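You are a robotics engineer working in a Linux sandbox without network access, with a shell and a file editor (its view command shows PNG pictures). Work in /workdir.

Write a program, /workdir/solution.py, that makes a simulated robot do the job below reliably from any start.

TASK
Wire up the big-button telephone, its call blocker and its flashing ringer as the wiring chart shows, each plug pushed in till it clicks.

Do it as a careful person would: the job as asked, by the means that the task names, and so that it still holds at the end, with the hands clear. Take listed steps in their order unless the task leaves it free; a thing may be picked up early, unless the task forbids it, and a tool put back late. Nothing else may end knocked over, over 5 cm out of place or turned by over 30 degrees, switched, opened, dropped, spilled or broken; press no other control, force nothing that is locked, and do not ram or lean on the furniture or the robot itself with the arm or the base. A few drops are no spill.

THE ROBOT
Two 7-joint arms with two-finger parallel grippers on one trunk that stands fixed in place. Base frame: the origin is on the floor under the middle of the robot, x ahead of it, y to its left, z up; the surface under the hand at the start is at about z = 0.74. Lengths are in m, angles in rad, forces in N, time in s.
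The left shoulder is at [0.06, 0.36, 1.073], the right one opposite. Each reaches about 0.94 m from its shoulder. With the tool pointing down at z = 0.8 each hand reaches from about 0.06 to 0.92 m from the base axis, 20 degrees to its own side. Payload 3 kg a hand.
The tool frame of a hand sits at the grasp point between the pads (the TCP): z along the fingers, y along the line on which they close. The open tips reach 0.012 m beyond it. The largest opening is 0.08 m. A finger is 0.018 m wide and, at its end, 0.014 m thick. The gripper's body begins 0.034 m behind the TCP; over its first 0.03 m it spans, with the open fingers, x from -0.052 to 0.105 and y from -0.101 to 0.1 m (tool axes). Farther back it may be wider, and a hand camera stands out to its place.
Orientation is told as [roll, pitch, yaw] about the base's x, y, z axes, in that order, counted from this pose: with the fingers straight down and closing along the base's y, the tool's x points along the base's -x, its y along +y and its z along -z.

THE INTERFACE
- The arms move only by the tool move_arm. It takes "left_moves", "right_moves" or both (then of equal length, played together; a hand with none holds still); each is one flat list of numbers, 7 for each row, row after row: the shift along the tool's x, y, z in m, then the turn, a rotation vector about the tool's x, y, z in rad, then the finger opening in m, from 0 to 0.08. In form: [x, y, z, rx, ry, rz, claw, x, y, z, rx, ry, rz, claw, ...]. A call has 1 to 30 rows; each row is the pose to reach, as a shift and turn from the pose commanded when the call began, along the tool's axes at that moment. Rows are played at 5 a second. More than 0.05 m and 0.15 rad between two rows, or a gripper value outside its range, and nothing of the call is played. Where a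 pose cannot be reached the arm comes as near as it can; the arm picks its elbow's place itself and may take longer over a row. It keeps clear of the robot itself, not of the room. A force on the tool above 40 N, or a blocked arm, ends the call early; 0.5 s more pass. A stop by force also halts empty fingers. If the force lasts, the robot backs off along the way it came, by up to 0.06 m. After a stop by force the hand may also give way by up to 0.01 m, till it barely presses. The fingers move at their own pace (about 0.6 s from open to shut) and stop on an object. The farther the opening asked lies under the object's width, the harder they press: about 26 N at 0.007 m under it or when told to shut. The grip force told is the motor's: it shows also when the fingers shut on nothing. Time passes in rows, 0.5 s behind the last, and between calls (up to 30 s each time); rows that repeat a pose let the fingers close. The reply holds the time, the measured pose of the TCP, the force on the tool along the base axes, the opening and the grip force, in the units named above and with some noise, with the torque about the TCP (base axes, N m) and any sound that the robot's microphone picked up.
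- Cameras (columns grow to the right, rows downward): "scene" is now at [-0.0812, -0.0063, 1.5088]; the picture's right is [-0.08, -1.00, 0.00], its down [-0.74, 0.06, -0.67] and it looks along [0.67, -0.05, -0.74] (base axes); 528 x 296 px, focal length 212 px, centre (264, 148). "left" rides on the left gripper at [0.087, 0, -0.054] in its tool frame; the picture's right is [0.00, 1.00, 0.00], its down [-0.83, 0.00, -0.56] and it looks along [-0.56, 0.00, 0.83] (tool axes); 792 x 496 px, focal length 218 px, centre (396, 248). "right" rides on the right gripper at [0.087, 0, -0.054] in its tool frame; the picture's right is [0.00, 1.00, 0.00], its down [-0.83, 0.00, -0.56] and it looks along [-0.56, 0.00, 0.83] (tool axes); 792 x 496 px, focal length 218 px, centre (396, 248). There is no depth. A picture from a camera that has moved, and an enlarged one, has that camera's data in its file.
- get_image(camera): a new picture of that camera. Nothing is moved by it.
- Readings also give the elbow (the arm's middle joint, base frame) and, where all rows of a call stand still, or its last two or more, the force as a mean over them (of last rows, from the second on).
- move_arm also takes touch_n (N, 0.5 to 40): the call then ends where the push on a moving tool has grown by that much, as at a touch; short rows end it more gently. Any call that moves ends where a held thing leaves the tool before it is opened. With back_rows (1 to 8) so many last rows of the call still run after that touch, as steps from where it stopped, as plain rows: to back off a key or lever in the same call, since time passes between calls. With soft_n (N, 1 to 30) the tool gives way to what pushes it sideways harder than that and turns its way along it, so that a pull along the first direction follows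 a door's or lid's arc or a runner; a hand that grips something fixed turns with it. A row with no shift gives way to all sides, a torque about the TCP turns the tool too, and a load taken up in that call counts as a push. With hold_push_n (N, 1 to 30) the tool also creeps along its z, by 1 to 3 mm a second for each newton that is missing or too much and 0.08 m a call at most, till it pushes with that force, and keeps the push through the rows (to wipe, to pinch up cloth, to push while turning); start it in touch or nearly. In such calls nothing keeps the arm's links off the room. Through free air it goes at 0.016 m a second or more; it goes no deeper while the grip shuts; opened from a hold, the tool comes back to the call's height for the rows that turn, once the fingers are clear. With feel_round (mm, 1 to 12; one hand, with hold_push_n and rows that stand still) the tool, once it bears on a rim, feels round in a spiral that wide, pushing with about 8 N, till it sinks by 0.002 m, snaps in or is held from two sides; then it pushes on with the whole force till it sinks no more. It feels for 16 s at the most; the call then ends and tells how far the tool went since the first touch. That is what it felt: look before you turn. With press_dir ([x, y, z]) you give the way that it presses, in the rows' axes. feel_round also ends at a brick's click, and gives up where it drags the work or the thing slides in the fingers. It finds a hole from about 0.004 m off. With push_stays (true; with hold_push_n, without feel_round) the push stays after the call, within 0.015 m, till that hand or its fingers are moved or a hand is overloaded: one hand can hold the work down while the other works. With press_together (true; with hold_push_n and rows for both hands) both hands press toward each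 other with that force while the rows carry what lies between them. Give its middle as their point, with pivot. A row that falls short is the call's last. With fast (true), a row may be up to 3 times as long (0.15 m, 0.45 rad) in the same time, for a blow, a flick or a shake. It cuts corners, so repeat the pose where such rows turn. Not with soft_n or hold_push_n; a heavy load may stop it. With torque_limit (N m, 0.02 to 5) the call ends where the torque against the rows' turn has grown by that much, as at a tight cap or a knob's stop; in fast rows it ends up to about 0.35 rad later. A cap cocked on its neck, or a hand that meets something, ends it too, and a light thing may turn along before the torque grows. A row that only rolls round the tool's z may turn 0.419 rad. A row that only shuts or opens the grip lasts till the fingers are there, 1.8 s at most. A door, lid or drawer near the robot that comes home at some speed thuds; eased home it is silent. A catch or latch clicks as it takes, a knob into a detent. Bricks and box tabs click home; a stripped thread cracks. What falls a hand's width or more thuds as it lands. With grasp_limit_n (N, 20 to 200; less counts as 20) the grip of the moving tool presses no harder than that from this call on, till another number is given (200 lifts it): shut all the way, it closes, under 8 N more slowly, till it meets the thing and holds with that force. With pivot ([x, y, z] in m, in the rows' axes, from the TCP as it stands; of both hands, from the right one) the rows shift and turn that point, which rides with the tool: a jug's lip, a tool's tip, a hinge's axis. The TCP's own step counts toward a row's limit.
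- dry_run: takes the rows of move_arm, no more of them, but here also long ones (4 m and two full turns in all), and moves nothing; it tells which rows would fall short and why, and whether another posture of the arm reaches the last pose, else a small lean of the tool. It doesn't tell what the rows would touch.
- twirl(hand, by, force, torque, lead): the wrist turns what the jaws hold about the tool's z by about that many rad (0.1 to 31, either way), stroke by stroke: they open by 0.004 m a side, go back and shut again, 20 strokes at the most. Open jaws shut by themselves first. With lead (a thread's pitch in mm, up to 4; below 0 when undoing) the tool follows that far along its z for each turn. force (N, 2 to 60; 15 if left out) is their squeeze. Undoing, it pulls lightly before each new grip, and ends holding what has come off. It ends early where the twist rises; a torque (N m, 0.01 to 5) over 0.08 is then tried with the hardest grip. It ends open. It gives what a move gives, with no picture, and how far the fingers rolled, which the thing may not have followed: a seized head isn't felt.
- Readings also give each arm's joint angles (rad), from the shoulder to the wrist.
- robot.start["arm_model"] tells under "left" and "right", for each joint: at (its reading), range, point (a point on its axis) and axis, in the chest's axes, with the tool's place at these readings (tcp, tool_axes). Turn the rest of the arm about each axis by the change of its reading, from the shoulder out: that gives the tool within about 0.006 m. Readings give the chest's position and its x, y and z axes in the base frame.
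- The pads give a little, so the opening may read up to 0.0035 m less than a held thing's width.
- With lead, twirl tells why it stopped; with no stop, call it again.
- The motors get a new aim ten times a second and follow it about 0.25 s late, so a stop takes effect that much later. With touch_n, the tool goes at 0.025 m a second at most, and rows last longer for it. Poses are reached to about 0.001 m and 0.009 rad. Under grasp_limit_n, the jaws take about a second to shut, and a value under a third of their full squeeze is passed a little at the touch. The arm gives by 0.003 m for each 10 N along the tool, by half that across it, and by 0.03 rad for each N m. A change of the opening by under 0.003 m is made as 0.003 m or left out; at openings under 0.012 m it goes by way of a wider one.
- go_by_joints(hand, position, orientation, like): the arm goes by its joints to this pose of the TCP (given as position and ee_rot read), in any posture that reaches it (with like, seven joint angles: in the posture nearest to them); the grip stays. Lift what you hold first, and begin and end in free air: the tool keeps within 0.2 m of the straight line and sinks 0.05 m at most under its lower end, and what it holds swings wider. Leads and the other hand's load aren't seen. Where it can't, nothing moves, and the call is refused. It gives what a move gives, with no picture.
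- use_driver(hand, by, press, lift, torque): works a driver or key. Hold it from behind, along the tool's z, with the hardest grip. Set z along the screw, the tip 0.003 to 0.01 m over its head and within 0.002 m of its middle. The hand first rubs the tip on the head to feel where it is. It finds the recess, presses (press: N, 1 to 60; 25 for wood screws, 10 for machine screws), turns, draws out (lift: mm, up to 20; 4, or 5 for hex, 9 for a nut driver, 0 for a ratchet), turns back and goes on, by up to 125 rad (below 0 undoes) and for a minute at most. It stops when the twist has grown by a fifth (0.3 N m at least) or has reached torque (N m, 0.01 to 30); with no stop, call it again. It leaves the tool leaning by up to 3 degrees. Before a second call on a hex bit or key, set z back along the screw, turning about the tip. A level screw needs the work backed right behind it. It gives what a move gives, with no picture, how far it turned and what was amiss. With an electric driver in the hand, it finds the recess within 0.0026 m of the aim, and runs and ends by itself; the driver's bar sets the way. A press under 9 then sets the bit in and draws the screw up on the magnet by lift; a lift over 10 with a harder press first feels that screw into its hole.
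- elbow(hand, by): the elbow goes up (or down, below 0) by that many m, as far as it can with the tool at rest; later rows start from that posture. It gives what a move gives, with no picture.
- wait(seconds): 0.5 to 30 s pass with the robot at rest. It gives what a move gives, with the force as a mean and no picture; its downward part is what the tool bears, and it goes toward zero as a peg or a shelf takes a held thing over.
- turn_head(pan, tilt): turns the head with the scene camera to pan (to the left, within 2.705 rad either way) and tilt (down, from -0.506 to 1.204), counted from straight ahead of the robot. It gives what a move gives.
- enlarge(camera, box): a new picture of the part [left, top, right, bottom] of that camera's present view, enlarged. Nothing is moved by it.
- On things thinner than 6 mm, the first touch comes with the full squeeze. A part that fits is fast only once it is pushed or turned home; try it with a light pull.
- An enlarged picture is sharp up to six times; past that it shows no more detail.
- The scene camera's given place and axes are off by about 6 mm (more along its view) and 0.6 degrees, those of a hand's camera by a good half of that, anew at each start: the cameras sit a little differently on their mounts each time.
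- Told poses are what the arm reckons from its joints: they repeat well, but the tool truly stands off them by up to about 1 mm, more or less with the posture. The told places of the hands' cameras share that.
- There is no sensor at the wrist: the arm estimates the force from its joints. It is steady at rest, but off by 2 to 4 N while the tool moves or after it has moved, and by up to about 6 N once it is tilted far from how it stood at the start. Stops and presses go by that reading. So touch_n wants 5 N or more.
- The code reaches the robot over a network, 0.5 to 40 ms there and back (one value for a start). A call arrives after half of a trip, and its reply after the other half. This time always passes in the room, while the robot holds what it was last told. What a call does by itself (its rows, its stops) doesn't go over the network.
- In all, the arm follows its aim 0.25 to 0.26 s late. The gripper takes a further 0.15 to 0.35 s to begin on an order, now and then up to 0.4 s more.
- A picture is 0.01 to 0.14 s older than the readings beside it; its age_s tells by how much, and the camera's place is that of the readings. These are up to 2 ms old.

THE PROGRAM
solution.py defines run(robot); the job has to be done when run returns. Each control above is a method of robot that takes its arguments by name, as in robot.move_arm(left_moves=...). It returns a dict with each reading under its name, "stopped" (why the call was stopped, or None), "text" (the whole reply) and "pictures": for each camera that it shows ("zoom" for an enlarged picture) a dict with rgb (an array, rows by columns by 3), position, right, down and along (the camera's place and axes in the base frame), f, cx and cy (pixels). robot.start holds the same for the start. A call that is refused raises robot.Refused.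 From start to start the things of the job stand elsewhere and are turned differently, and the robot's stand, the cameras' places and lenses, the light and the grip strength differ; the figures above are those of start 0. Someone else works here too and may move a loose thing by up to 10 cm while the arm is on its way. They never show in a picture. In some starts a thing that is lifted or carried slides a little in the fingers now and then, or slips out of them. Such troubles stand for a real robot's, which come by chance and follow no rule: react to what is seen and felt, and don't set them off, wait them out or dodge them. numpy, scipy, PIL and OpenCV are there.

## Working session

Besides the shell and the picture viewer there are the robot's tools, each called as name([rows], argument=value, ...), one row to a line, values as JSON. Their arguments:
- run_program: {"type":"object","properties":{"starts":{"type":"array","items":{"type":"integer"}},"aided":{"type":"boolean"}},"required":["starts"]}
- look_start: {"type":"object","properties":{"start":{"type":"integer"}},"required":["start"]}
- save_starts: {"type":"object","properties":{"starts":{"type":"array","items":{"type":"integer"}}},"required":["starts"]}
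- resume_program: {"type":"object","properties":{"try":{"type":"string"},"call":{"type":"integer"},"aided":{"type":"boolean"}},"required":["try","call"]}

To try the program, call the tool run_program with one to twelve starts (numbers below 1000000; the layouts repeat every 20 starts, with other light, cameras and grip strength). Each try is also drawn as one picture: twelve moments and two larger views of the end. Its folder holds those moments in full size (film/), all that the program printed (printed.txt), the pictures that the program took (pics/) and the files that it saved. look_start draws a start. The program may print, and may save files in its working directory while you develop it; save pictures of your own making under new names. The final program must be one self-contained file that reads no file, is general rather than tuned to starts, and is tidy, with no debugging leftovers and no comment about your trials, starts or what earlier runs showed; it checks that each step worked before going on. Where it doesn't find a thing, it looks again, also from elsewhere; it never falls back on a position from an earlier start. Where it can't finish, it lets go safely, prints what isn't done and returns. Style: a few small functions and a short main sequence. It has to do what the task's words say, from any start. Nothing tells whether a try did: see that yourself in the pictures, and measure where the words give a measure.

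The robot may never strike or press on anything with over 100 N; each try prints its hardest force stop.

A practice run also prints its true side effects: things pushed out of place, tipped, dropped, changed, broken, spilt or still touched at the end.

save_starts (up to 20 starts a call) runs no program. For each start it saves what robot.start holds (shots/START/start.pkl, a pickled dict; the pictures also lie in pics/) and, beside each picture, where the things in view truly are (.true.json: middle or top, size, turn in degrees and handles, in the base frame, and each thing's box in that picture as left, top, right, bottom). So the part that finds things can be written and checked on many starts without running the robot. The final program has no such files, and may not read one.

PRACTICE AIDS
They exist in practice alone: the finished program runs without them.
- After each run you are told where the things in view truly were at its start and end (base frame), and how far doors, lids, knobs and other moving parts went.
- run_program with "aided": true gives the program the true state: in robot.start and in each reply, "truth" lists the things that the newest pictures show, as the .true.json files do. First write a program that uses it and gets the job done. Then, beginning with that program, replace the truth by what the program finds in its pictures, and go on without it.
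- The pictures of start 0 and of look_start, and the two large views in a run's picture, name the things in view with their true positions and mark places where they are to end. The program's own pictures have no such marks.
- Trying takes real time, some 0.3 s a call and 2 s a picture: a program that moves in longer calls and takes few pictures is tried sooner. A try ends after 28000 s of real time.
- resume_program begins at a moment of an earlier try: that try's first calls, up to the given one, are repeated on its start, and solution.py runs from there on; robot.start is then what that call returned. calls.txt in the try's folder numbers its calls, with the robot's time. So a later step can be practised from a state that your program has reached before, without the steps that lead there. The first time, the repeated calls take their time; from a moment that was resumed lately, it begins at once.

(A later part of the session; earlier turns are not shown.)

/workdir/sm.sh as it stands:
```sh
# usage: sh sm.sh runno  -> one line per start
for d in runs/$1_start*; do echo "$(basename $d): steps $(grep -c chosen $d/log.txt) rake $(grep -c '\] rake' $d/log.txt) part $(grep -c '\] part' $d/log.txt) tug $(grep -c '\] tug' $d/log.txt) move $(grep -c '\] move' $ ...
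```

run_program(starts=[160,161,162,163,164,165,167,169,171,173,174,177])

```text
start 160: the program ran to its end; ended at 1358 s after 887 calls; force stops 0; side effects: none; picture: runs/037_start160/film.png
truly, at the start (base frame, m): grey telephone lead middle [0.569, 0.105, 0.743]; grey lead plug middle [0.603, 0.254, 0.746], turned -13.0 degrees; grey lead plug middle [0.533, -0.043, 0.746], turned 167.0 degrees; white telephone lead middle [0.474, -0.033, 0.743]; white lead plug middle [0.468, 0.223, 0.746], turned -6.0 degrees; white lead plug middle [0.467, -0.289, 0.746], turned 180.0 degrees; blue telephone lead middle [0.486, -0.252, 0.743]; blue lead plug middle [0.493, -0.083, 0.746], turned -2.0 degrees; blue lead plug middle [0.48, -0.42, 0.746], turned 178.0 degrees; black telephone lead middle [0.569, -0.119, 0.743]; black lead plug middle [0.576, 0.038, 0.746], turned -3.0 degrees; black lead plug middle [0.562, -0.275, 0.746], turned 177.0 degrees; red telephone lead middle [0.462, 0.01, 0.744]; red lead plug middle [0.517, 0.309, 0.746], turned -2.0 degrees; red lead plug middle [0.404, -0.29, 0.746], turned 169.0 degrees; big-button telephone handset middle [0.714, -0.301, 0.815], turned -92.0 degrees
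truly, at the end (base frame, m): grey telephone lead middle [0.542, 0.218, 0.759]; grey lead plug middle [0.624, 0.273, 0.77], turned -93.0 degrees; grey lead plug middle [0.622, 0.168, 0.77], turned -91.0 degrees; white telephone lead middle [0.516, -0.042, 0.753]; white lead plug middle [0.62, 0.122, 0.77], turned -90.0 degrees; white lead plug middle [0.611, -0.192, 0.77], turned -92.0 degrees; blue telephone lead middle [0.519, -0.352, 0.756]; blue lead plug middle [0.608, -0.282, 0.77], turned -92.0 degrees; blue lead plug middle [0.603, -0.419, 0.77], turned -92.0 degrees; black telephone lead middle [0.533, 0.025, 0.756]; black lead plug middle [0.616, 0.077, 0.77], turned -92.0 degrees; black lead plug middle [0.614, -0.018, 0.77], turned -92.0 degrees; red telephone lead middle [0.496, -0.261, 0.751]; red lead plug middle [0.612, -0.066, 0.77], turned -92.0 degrees; red lead plug middle [0.598, -0.475, 0.77], turned -92.0 degrees; big-button telephone handset middle [0.715, -0.301, 0.815], turned -92.0 degrees
Done: all ten plugs have clicked in.

start 161: the program ran to its end; ended at 1222 s after 798 calls; force stops 0; side effects: none; picture: runs/037_start161/film.png
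truly, at the start (base frame, m): grey telephone lead middle [0.643, 0.125, 0.746]; grey lead plug middle [0.678, 0.274, 0.746], turned -12.0 degrees; grey lead plug middle [0.596, -0.021, 0.746], turned 159.0 degrees; white telephone lead middle [0.633, -0.119, 0.743]; white lead plug middle [0.621, 0.138, 0.746], turned 3.0 degrees; white lead plug middle [0.643, -0.377, 0.746], turned -178.0 degrees; blue telephone lead middle [0.605, -0.332, 0.743]; blue lead plug middle [0.643, -0.168, 0.746], turned -15.0 degrees; blue lead plug middle [0.568, -0.497, 0.746], turned 167.0 degrees; black telephone lead middle [0.693, -0.092, 0.743]; black lead plug middle [0.722, 0.061, 0.746], turned -11.0 degrees; black lead plug middle [0.663, -0.246, 0.746], turned 169.0 degrees; red telephone lead middle [0.566, -0.023, 0.743]; red lead plug middle [0.592, 0.282, 0.746], turned -5.0 degrees; red lead plug middle [0.542, -0.328, 0.746], turned 175.0 degrees; big-button telephone handset middle [0.825, -0.281, 0.815], turned -97.0 degrees
truly, at the end (base frame, m): grey telephone lead middle [0.673, 0.244, 0.759]; grey lead plug middle [0.758, 0.295, 0.77], turned -93.0 degrees; grey lead plug middle [0.752, 0.191, 0.77], turned -93.0 degrees; white telephone lead middle [0.639, -0.02, 0.753]; white lead plug middle [0.749, 0.145, 0.77], turned -93.0 degrees; white lead plug middle [0.734, -0.175, 0.77], turned -94.0 degrees; blue telephone lead middle [0.64, -0.32, 0.757]; blue lead plug middle [0.73, -0.266, 0.77], turned -93.0 degrees; blue lead plug middle [0.722, -0.396, 0.77], turned -94.0 degrees; black telephone lead middle [0.66, 0.049, 0.756]; black lead plug middle [0.744, 0.099, 0.77], turned -93.0 degrees; black lead plug middle [0.741, 0.004, 0.77], turned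 -93.0 degrees; red telephone lead middle [0.604, -0.245, 0.751]; red lead plug middle [0.737, -0.044, 0.77], turned -93.0 degrees; red lead plug middle [0.716, -0.452, 0.77], turned -93.0 degrees; big-button telephone handset middle [0.835, -0.286, 0.815], turned -93.0 degrees
Done: all ten plugs have clicked in.

start 162: the program ran to its end; ended at 1813 s after 1159 calls; force stops 0; side effects: none; picture: runs/037_start162/film.png
truly, at the start (base frame, m): grey telephone lead middle [0.653, 0.407, 0.743]; grey lead plug middle [0.666, 0.56, 0.746], turned -5.0 degrees; grey lead plug middle [0.638, 0.255, 0.746], turned 173.0 degrees; white telephone lead middle [0.614, 0.006, 0.743]; white lead plug middle [0.589, 0.263, 0.746], turned 5.0 degrees; white lead plug middle [0.638, -0.251, 0.746], turned -175.0 degrees; blue telephone lead middle [0.696, -0.059, 0.743]; blue lead plug middle [0.668, 0.107, 0.746], turned 9.0 degrees; blue lead plug middle [0.723, -0.225, 0.746], turned -171.0 degrees; black telephone lead middle [0.576, 0.167, 0.747]; black lead plug middle [0.682, 0.28, 0.746], turned -38.0 degrees; black lead plug middle [0.473, 0.073, 0.705], turned 137.0 degrees; red telephone lead middle [0.574, 0.245, 0.743]; red lead plug middle [0.558, 0.551, 0.746], turned 3.0 degrees; red lead plug middle [0.591, -0.061, 0.746], turned -177.0 degrees
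truly, at the end (base frame, m): grey telephone lead middle [0.625, 0.471, 0.76]; grey lead plug middle [0.7, 0.536, 0.77], turned -85.0 degrees; grey lead plug middle [0.71, 0.432, 0.77], turned -83.0 degrees; white telephone lead middle [0.623, 0.21, 0.752]; white lead plug middle [0.715, 0.387, 0.77], turned -84.0 degrees; white lead plug middle [0.747, 0.063, 0.77], turned -86.0 degrees; blue telephone lead middle [0.675, -0.103, 0.755]; blue lead plug middle [0.756, -0.026, 0.77], turned -85.0 degrees; blue lead plug middle [0.767, -0.152, 0.77], turned -84.0 degrees; black telephone lead middle [0.662, 0.262, 0.762]; black lead plug middle [0.725, 0.246, 0.77], turned -81.0 degrees; black lead plug middle [0.717, 0.341, 0.77], turned -85.0 degrees; red telephone lead middle [0.641, 0.01, 0.754]; red lead plug middle [0.73, 0.199, 0.77], turned -86.0 degrees; red lead plug middle [0.77, -0.208, 0.77], turned -86.0 degrees; big-button telephone handset middle [0.864, -0.031, 0.815], turned -85.0 degrees
Done: all ten plugs have clicked in.

start 163: the program ran to its end; ended at 1269 s after 840 calls; force stops 0; side effects: none; picture: runs/037_start163/film.png
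truly, at the start (base frame, m): grey telephone lead middle [0.624, 0.117, 0.743]; grey lead plug middle [0.615, 0.27, 0.746], turned 3.0 degrees; grey lead plug middle [0.631, -0.036, 0.746], turned -177.0 degrees; white telephone lead middle [0.663, -0.158, 0.744]; white lead plug middle [0.693, 0.095, 0.746], turned 3.0 degrees; white lead plug middle [0.646, -0.411, 0.75], turned -175.0 degrees; blue telephone lead middle [0.638, -0.349, 0.743]; blue lead plug middle [0.609, -0.183, 0.746], turned 10.0 degrees; blue lead plug middle [0.665, -0.515, 0.746], turned -172.0 degrees; black telephone lead middle [0.685, -0.196, 0.773]; black lead plug middle [0.655, -0.058, 0.746], turned -4.0 degrees; black lead plug middle [0.791, -0.284, 0.804], turned -112.0 degrees; red telephone lead middle [0.571, -0.038, 0.743]; red lead plug middle [0.564, 0.268, 0.746], turned 1.0 degrees; red lead plug middle [0.578, -0.344, 0.746], turned -179.0 degrees; big-button telephone handset middle [0.791, -0.321, 0.815], turned -104.0 degrees
truly, at the end (base frame, m): grey telephone lead middle [0.685, 0.214, 0.76]; grey lead plug middle [0.772, 0.262, 0.77], turned -96.0 degrees; grey lead plug middle [0.76, 0.158, 0.77], turned -96.0 degrees; white telephone lead middle [0.632, -0.045, 0.752]; white lead plug middle [0.756, 0.112, 0.77], turned -95.0 degrees; white lead plug middle [0.721, -0.218, 0.77], turned -96.0 degrees; blue telephone lead middle [0.617, -0.366, 0.755]; blue lead plug middle [0.711, -0.308, 0.77], turned -96.0 degrees; blue lead plug middle [0.697, -0.427, 0.77], turned -96.0 degrees; black telephone lead middle [0.661, 0.019, 0.759]; black lead plug middle [0.749, 0.067, 0.77], turned -96.0 degrees; black lead plug middle [0.738, -0.028, 0.77], turned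 -96.0 degrees; red telephone lead middle [0.589, -0.269, 0.751]; red lead plug middle [0.733, -0.076, 0.77], turned -96.0 degrees; red lead plug middle [0.689, -0.482, 0.77], turned -97.0 degrees; big-button telephone handset middle [0.816, -0.334, 0.815], turned -96.0 degrees
Done: all ten plugs have clicked in.

start 164: the program ran to its end; ended at 1807 s after 1145 calls; force stops 0; side effects: none; picture: runs/037_start164/film.png
truly, at the start (base frame, m): grey telephone lead middle [0.628, 0.294, 0.743]; grey lead plug middle [0.614, 0.446, 0.746], turned 5.0 degrees; grey lead plug middle [0.64, 0.142, 0.746], turned -175.0 degrees; white telephone lead middle [0.595, 0.042, 0.743]; white lead plug middle [0.596, 0.3, 0.746], turned 1.0 degrees; white lead plug middle [0.593, -0.216, 0.746], turned 180.0 degrees; blue telephone lead middle [0.632, -0.188, 0.744]; blue lead plug middle [0.675, -0.026, 0.746], turned -20.0 degrees; blue lead plug middle [0.62, -0.354, 0.746], turned -176.0 degrees; black telephone lead middle [0.587, -0.073, 0.747]; black lead plug middle [0.455, -0.02, 0.72], turned 81.0 degrees; black lead plug middle [0.68, -0.188, 0.746], turned -165.0 degrees; red telephone lead middle [0.599, -0.027, 0.744]; red lead plug middle [0.541, 0.272, 0.746], turned 12.0 degrees; red lead plug middle [0.676, -0.319, 0.746], turned -160.0 degrees; big-button telephone handset middle [0.827, -0.158, 0.815], turned -86.0 degrees
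truly, at the end (base frame, m): grey telephone lead middle [0.625, 0.343, 0.759]; grey lead plug middle [0.701, 0.406, 0.77], turned -87.0 degrees; grey lead plug middle [0.708, 0.302, 0.77], turned -86.0 degrees; white telephone lead middle [0.608, 0.093, 0.753]; white lead plug middle [0.71, 0.256, 0.77], turned -86.0 degrees; white lead plug middle [0.729, -0.055, 0.77], turned -86.0 degrees; blue telephone lead middle [0.652, -0.212, 0.76]; blue lead plug middle [0.734, -0.144, 0.77], turned 93.0 degrees; blue lead plug middle [0.742, -0.285, 0.77], turned 94.0 degrees; black telephone lead middle [0.662, 0.191, 0.759]; black lead plug middle [0.712, 0.21, 0.77], turned -87.0 degrees; black lead plug middle [0.716, 0.116, 0.77], turned 89.0 degrees; red telephone lead middle [0.609, -0.147, 0.752]; red lead plug middle [0.719, 0.067, 0.77], turned -87.0 degrees; red lead plug middle [0.742, -0.341, 0.77], turned -87.0 degrees; big-button telephone handset middle [0.842, -0.153, 0.815], turned -87.0 degrees
Done: all ten plugs have clicked in.

start 165: the program ran to its end; ended at 1427 s after 932 calls; force stops 0; side effects: none; picture: runs/037_start165/film.png
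truly, at the start (base frame, m): grey telephone lead middle [0.592, 0.205, 0.743]; grey lead plug middle [0.61, 0.357, 0.746], turned -7.0 degrees; grey lead plug middle [0.572, 0.053, 0.746], turned 173.0 degrees; white telephone lead middle [0.556, -0.128, 0.743]; white lead plug middle [0.524, 0.127, 0.746], turned 7.0 degrees; white lead plug middle [0.588, -0.385, 0.746], turned -173.0 degrees; blue telephone lead middle [0.503, -0.166, 0.743]; blue lead plug middle [0.505, 0.003, 0.746], turned -1.0 degrees; blue lead plug middle [0.501, -0.334, 0.746], turned 179.0 degrees; black telephone lead middle [0.601, 0.004, 0.743]; black lead plug middle [0.62, 0.159, 0.746], turned -7.0 degrees; black lead plug middle [0.581, -0.151, 0.746], turned 173.0 degrees; red telephone lead middle [0.48, -0.007, 0.743]; red lead plug middle [0.493, 0.299, 0.746], turned -2.0 degrees; red lead plug middle [0.467, -0.313, 0.746], turned 178.0 degrees; big-button telephone handset middle [0.752, -0.246, 0.815], turned -96.0 degrees
truly, at the end (base frame, m): grey telephone lead middle [0.62, 0.286, 0.76]; grey lead plug middle [0.707, 0.333, 0.77], turned -96.0 degrees; grey lead plug middle [0.695, 0.23, 0.77], turned -97.0 degrees; white telephone lead middle [0.563, 0.032, 0.752]; white lead plug middle [0.691, 0.183, 0.77], turned -96.0 degrees; white lead plug middle [0.658, -0.13, 0.77], turned -96.0 degrees; blue telephone lead middle [0.555, -0.271, 0.757]; blue lead plug middle [0.648, -0.219, 0.77], turned -96.0 degrees; blue lead plug middle [0.632, -0.355, 0.77], turned -97.0 degrees; black telephone lead middle [0.596, 0.093, 0.758]; black lead plug middle [0.684, 0.138, 0.77], turned -97.0 degrees; black lead plug middle [0.674, 0.043, 0.77], turned -96.0 degrees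; red telephone lead middle [0.524, -0.198, 0.751]; red lead plug middle [0.668, -0.004, 0.77], turned -96.0 degrees; red lead plug middle [0.625, -0.411, 0.769], turned -97.0 degrees; big-button telephone handset middle [0.757, -0.246, 0.815], turned -97.0 degrees
Done: all ten plugs have clicked in.

start 167: the program ran to its end; ended at 2347 s after 1471 calls; force stops 0; side effects: none; picture: runs/037_start167/film.png
truly, at the start (base frame, m): grey telephone lead middle [0.572, 0.19, 0.743]; grey lead plug middle [0.583, 0.343, 0.746], turned -4.0 degrees; grey lead plug middle [0.56, 0.038, 0.746], turned 176.0 degrees; white telephone lead middle [0.597, -0.035, 0.743]; white lead plug middle [0.634, 0.22, 0.746], turned -9.0 degrees; white lead plug middle [0.558, -0.29, 0.746], turned 173.0 degrees; blue telephone lead middle [0.594, -0.279, 0.743]; blue lead plug middle [0.6, -0.111, 0.746], turned -1.0 degrees; blue lead plug middle [0.592, -0.448, 0.746], turned 180.0 degrees; black telephone lead middle [0.63, -0.072, 0.743]; black lead plug middle [0.638, 0.084, 0.746], turned -3.0 degrees; black lead plug middle [0.62, -0.228, 0.746], turned 177.0 degrees; red telephone lead middle [0.544, -0.029, 0.744]; red lead plug middle [0.468, 0.267, 0.746], turned 15.0 degrees; red lead plug middle [0.625, -0.323, 0.746], turned -170.0 degrees; big-button telephone handset middle [0.774, -0.248, 0.815], turned -92.0 degrees
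truly, at the end (base frame, m): grey telephone lead middle [0.524, 0.287, 0.757]; grey lead plug middle [0.652, 0.326, 0.77], turned -86.0 degrees; grey lead plug middle [0.465, 0.195, 0.75], turned -159.0 degrees; white telephone lead middle [0.564, 0.002, 0.752]; white lead plug middle [0.662, 0.177, 0.77], turned -87.0 degrees; white lead plug middle [0.68, -0.153, 0.77], turned -88.0 degrees; blue telephone lead middle [0.6, -0.313, 0.755]; blue lead plug middle [0.684, -0.243, 0.77], turned -87.0 degrees; blue lead plug middle [0.691, -0.364, 0.77], turned -87.0 degrees; black telephone lead middle [0.584, 0.069, 0.756]; black lead plug middle [0.662, 0.131, 0.77], turned -87.0 degrees; black lead plug middle [0.668, 0.036, 0.77], turned -86.0 degrees; red telephone lead middle [0.557, -0.227, 0.751]; red lead plug middle [0.669, -0.012, 0.77], turned -86.0 degrees; red lead plug middle [0.691, -0.42, 0.77], turned -87.0 degrees; big-button telephone handset middle [0.792, -0.253, 0.815], turned -87.0 degrees
Not done: the grey lead is not plugged into call blocker LINE.

start 169: the program ran to its end; ended at 1626 s after 1047 calls; force stops 1, the hardest at 40 N; side effects: none; picture: runs/037_start169/film.png
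truly, at the start (base frame, m): grey telephone lead middle [0.682, 0.25, 0.743]; grey lead plug middle [0.657, 0.401, 0.746], turned 9.0 degrees; grey lead plug middle [0.706, 0.099, 0.746], turned -171.0 degrees; white telephone lead middle [0.686, 0.025, 0.743]; white lead plug middle [0.663, 0.281, 0.746], turned 7.0 degrees; white lead plug middle [0.711, -0.23, 0.746], turned -169.0 degrees; blue telephone lead middle [0.68, -0.173, 0.743]; blue lead plug middle [0.631, -0.012, 0.746], turned 16.0 degrees; blue lead plug middle [0.728, -0.335, 0.746], turned -165.0 degrees; black telephone lead middle [0.561, -0.054, 0.744]; black lead plug middle [0.458, -0.012, 0.669], turned 159.0 degrees; black lead plug middle [0.701, -0.112, 0.747], turned -137.0 degrees; red telephone lead middle [0.537, 0.058, 0.743]; red lead plug middle [0.493, 0.361, 0.746], turned 8.0 degrees; red lead plug middle [0.583, -0.245, 0.746], turned -172.0 degrees; big-button telephone handset middle [0.829, -0.125, 0.815], turned -83.0 degrees
truly, at the end (base frame, m): grey telephone lead middle [0.619, 0.371, 0.756]; grey lead plug middle [0.695, 0.434, 0.77], turned -85.0 degrees; grey lead plug middle [0.704, 0.331, 0.77], turned -85.0 degrees; white telephone lead middle [0.612, 0.114, 0.752]; white lead plug middle [0.709, 0.285, 0.77], turned -85.0 degrees; white lead plug middle [0.737, -0.025, 0.77], turned -84.0 degrees; blue telephone lead middle [0.668, -0.203, 0.757]; blue lead plug middle [0.745, -0.114, 0.77], turned -85.0 degrees; blue lead plug middle [0.756, -0.255, 0.77], turned -85.0 degrees; black telephone lead middle [0.679, 0.227, 0.765]; black lead plug middle [0.71, 0.239, 0.77], turned -86.0 degrees; black lead plug middle [0.719, 0.145, 0.77], turned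 -83.0 degrees; red telephone lead middle [0.619, -0.122, 0.751]; red lead plug middle [0.722, 0.097, 0.77], turned -85.0 degrees; red lead plug middle [0.758, -0.311, 0.77], turned -85.0 degrees; big-button telephone handset middle [0.852, -0.12, 0.815], turned -85.0 degrees
Done: all ten plugs have clicked in.

start 171: the program ran to its end; ended at 1443 s after 915 calls; force stops 0; side effects: none; picture: runs/037_start171/film.png
truly, at the start (base frame, m): grey telephone lead middle [0.62, 0.225, 0.743]; grey lead plug middle [0.595, 0.376, 0.746], turned 6.0 degrees; grey lead plug middle [0.653, 0.075, 0.746], turned -168.0 degrees; white telephone lead middle [0.569, 0.014, 0.743]; white lead plug middle [0.495, 0.261, 0.746], turned 12.0 degrees; white lead plug middle [0.651, -0.231, 0.746], turned -164.0 degrees; blue telephone lead middle [0.56, -0.165, 0.743]; blue lead plug middle [0.534, 0.001, 0.746], turned 14.0 degrees; blue lead plug middle [0.566, -0.333, 0.746], turned 179.0 degrees; black telephone lead middle [0.632, 0.021, 0.743]; black lead plug middle [0.633, 0.177, 0.746], turned -4.0 degrees; black lead plug middle [0.638, -0.135, 0.746], turned -178.0 degrees; red telephone lead middle [0.563, -0.03, 0.744]; red lead plug middle [0.596, 0.272, 0.746], turned -6.0 degrees; red lead plug middle [0.526, -0.332, 0.746], turned 177.0 degrees; big-button telephone handset middle [0.773, -0.114, 0.815], turned -87.0 degrees
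truly, at the end (base frame, m): grey telephone lead middle [0.559, 0.391, 0.757]; grey lead plug middle [0.637, 0.45, 0.77], turned -88.0 degrees; grey lead plug middle [0.643, 0.346, 0.77], turned -87.0 degrees; white telephone lead middle [0.543, 0.131, 0.752]; white lead plug middle [0.645, 0.3, 0.77], turned -86.0 degrees; white lead plug middle [0.661, -0.016, 0.77], turned -87.0 degrees; blue telephone lead middle [0.581, -0.174, 0.762]; blue lead plug middle [0.666, -0.106, 0.77], turned 93.0 degrees; blue lead plug middle [0.673, -0.241, 0.77], turned 93.0 degrees; black telephone lead middle [0.565, 0.197, 0.764]; black lead plug middle [0.646, 0.254, 0.77], turned -87.0 degrees; black lead plug middle [0.65, 0.159, 0.77], turned -87.0 degrees; red telephone lead middle [0.54, -0.101, 0.751]; red lead plug middle [0.653, 0.111, 0.77], turned -87.0 degrees; red lead plug middle [0.673, -0.297, 0.77], turned -87.0 degrees; big-button telephone handset middle [0.774, -0.115, 0.815], turned -87.0 degrees
Done: all ten plugs have clicked in.

start 173: the program ran to its end; ended at 1367 s after 886 calls; force stops 0; side effects: none; picture: runs/037_start173/film.png
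truly, at the start (base frame, m): grey telephone lead middle [0.625, 0.203, 0.743]; grey lead plug middle [0.601, 0.354, 0.746], turned 9.0 degrees; grey lead plug middle [0.647, 0.052, 0.746], turned -171.0 degrees; white telephone lead middle [0.616, -0.144, 0.743]; white lead plug middle [0.603, 0.112, 0.746], turned 2.0 degrees; white lead plug middle [0.612, -0.399, 0.746], turned -174.0 degrees; blue telephone lead middle [0.688, -0.194, 0.743]; blue lead plug middle [0.692, -0.025, 0.746], turned -1.0 degrees; blue lead plug middle [0.684, -0.362, 0.746], turned 179.0 degrees; black telephone lead middle [0.725, -0.181, 0.743]; black lead plug middle [0.721, -0.025, 0.746], turned 1.0 degrees; black lead plug middle [0.728, -0.338, 0.746], turned -179.0 degrees; red telephone lead middle [0.582, -0.035, 0.743]; red lead plug middle [0.545, 0.268, 0.746], turned 8.0 degrees; red lead plug middle [0.644, -0.332, 0.746], turned -160.0 degrees
truly, at the end (base frame, m): grey telephone lead middle [0.676, 0.285, 0.76]; grey lead plug middle [0.757, 0.341, 0.77], turned -91.0 degrees; grey lead plug middle [0.757, 0.236, 0.77], turned -91.0 degrees; white telephone lead middle [0.649, 0.021, 0.752]; white lead plug middle [0.758, 0.19, 0.77], turned -90.0 degrees; white lead plug middle [0.757, -0.134, 0.77], turned -91.0 degrees; blue telephone lead middle [0.668, -0.292, 0.757]; blue lead plug middle [0.756, -0.224, 0.77], turned -90.0 degrees; blue lead plug middle [0.755, -0.352, 0.77], turned -90.0 degrees; black telephone lead middle [0.672, 0.091, 0.758]; black lead plug middle [0.755, 0.145, 0.77], turned -91.0 degrees; black lead plug middle [0.754, 0.049, 0.77], turned -90.0 degrees; red telephone lead middle [0.633, -0.205, 0.75]; red lead plug middle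 [0.755, 0.001, 0.77], turned -90.0 degrees; red lead plug middle [0.752, -0.407, 0.77], turned -91.0 degrees; big-button telephone handset middle [0.863, -0.239, 0.815], turned -90.0 degrees
Done: all ten plugs have clicked in.

start 174: the program ran to its end; ended at 1188 s after 782 calls; force stops 0; side effects: none; picture: runs/037_start174/film.png
truly, at the start (base frame, m): grey telephone lead middle [0.703, 0.216, 0.743]; grey lead plug middle [0.731, 0.366, 0.746], turned -11.0 degrees; grey lead plug middle [0.673, 0.066, 0.746], turned 169.0 degrees; white telephone lead middle [0.655, 0.027, 0.743]; white lead plug middle [0.662, 0.285, 0.746], turned -2.0 degrees; white lead plug middle [0.646, -0.231, 0.746], turned 178.0 degrees; blue telephone lead middle [0.684, -0.248, 0.743]; blue lead plug middle [0.677, -0.079, 0.746], turned 2.0 degrees; blue lead plug middle [0.69, -0.416, 0.746], turned -178.0 degrees; black telephone lead middle [0.715, -0.024, 0.743]; black lead plug middle [0.719, 0.132, 0.746], turned -2.0 degrees; black lead plug middle [0.709, -0.18, 0.746], turned 178.0 degrees; red telephone lead middle [0.61, -0.035, 0.743]; red lead plug middle [0.585, 0.27, 0.746], turned 5.0 degrees; red lead plug middle [0.636, -0.34, 0.746], turned -175.0 degrees; big-button telephone handset middle [0.869, -0.231, 0.815], turned -90.0 degrees
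truly, at the end (base frame, m): grey telephone lead middle [0.706, 0.293, 0.76]; grey lead plug middle [0.788, 0.348, 0.77], turned -91.0 degrees; grey lead plug middle [0.785, 0.244, 0.77], turned -91.0 degrees; white telephone lead middle [0.671, 0.037, 0.752]; white lead plug middle [0.785, 0.198, 0.77], turned -91.0 degrees; white lead plug middle [0.777, -0.121, 0.77], turned -90.0 degrees; blue telephone lead middle [0.686, -0.279, 0.756]; blue lead plug middle [0.776, -0.21, 0.77], turned -91.0 degrees; blue lead plug middle [0.771, -0.344, 0.77], turned -91.0 degrees; black telephone lead middle [0.697, 0.099, 0.758]; black lead plug middle [0.782, 0.152, 0.77], turned -92.0 degrees; black lead plug middle [0.779, 0.057, 0.77], turned -91.0 degrees; red telephone lead middle [0.65, -0.195, 0.751]; red lead plug middle [0.778, 0.009, 0.77], turned -92.0 degrees; red lead plug middle [0.767, -0.399, 0.77], turned -92.0 degrees; big-button telephone handset middle [0.882, -0.228, 0.815], turned -91.0 degrees
Done: all ten plugs have clicked in.

start 177: the program ran to its end; ended at 1787 s after 1105 calls; force stops 0; side effects: none; picture: runs/037_start177/film.png
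truly, at the start (base frame, m): grey telephone lead middle [0.577, 0.122, 0.745]; grey lead plug middle [0.663, 0.248, 0.746], turned -39.0 degrees; grey lead plug middle [0.519, -0.017, 0.746], turned 165.0 degrees; white telephone lead middle [0.505, 0.01, 0.743]; white lead plug middle [0.551, 0.264, 0.746], turned -8.0 degrees; white lead plug middle [0.474, -0.244, 0.746], turned 175.0 degrees; blue telephone lead middle [0.57, -0.318, 0.743]; blue lead plug middle [0.532, -0.154, 0.746], turned 14.0 degrees; blue lead plug middle [0.606, -0.483, 0.746], turned -167.0 degrees; black telephone lead middle [0.443, -0.068, 0.723]; black lead plug middle [0.382, -0.054, 0.612], turned -129.0 degrees; black lead plug middle [0.549, -0.144, 0.747], turned 49.0 degrees; red telephone lead middle [0.543, -0.014, 0.746]; red lead plug middle [0.615, 0.267, 0.746], turned -16.0 degrees; red lead plug middle [0.545, -0.296, 0.746], turned 170.0 degrees; big-button telephone handset middle [0.742, -0.278, 0.815], turned -96.0 degrees
truly, at the end (base frame, m): grey telephone lead middle [0.61, 0.251, 0.761]; grey lead plug middle [0.696, 0.3, 0.77], turned -97.0 degrees; grey lead plug middle [0.686, 0.196, 0.771], turned -96.0 degrees; white telephone lead middle [0.583, 0.004, 0.755]; white lead plug middle [0.679, 0.15, 0.77], turned -94.0 degrees; white lead plug middle [0.647, -0.162, 0.77], turned -97.0 degrees; blue telephone lead middle [0.544, -0.316, 0.755]; blue lead plug middle [0.637, -0.252, 0.77], turned -96.0 degrees; blue lead plug middle [0.622, -0.388, 0.77], turned -96.0 degrees; black telephone lead middle [0.593, 0.039, 0.757]; black lead plug middle [0.673, 0.105, 0.769], turned 85.0 degrees; black lead plug middle [0.663, 0.011, 0.77], turned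 84.0 degrees; red telephone lead middle [0.55, -0.217, 0.754]; red lead plug middle [0.658, -0.037, 0.77], turned 84.0 degrees; red lead plug middle [0.614, -0.443, 0.77], turned 83.0 degrees; big-button telephone handset middle [0.743, -0.278, 0.815], turned -96.0 degrees
Done: all ten plugs have clicked in.
```

```bash
cd /workdir && ls && wc -l src/*.py && sh sm.sh 037
```

```text
__pycache__
build.sh
cal.py
cal2.py
dv.py
final.py
lc.sh
lg.sh
lib0.py
lib1.py
mkx.sh
mont.py
pf.py
pic.py
pics
runs
shots
sm.sh
solution.py
src
start0
sv.py
sv2.py
tmp
tri.py
vis.py
  395 src/a_base.py
  144 src/b_map.py
  722 src/c_act.py
   49 src/dev.py
 1310 total
037_start160: steps 20 rake 2 part 0 tug 0 move 7 probes 25 setb 1 thud 0 stop 0  end 10 0
037_start161: steps 20 rake 2 part 0 tug 2 move 6 probes 11 setb 0 thud 0 stop 0  end 10 0
037_start162: steps 36 rake 2 part 3 tug 17 move 4 probes 10 setb 11 thud 2 stop 0  end 10 0
037_start163: steps 20 rake 2 part 0 tug 0 move 6 probes 10 setb 2 thud 0 stop 0  end 10 0
037_start164: steps 33 rake 2 part 1 tug 5 move 11 probes 10 setb 6 thud 0 stop 0  end 10 0
037_start165: steps 25 rake 2 part 3 tug 1 move 7 probes 18 setb 2 thud 0 stop 0  end 10 0
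037_start167: steps 45 rake 5 part 4 tug 9 move 11 probes 9 setb 18 thud 0 stop 2  end 9 0
037_start169: steps 31 rake 5 part 1 tug 6 move 7 probes 10 setb 8 thud 0 stop 1  end 10 0
037_start171: steps 25 rake 3 part 0 tug 1 move 8 probes 10 setb 3 thud 0 stop 0  end 10 0
037_start173: steps 24 rake 2 part 4 tug 1 move 7 probes 10 setb 1 thud 0 stop 0  end 10 0
037_start174: steps 19 rake 2 part 1 tug 0 move 6 probes 10 setb 0 thud 0 stop 0  end 10 0
037_start177: steps 30 rake 3 part 1 tug 7 move 8 probes 28 setb 8 thud 0 stop 0  end 10 0
```

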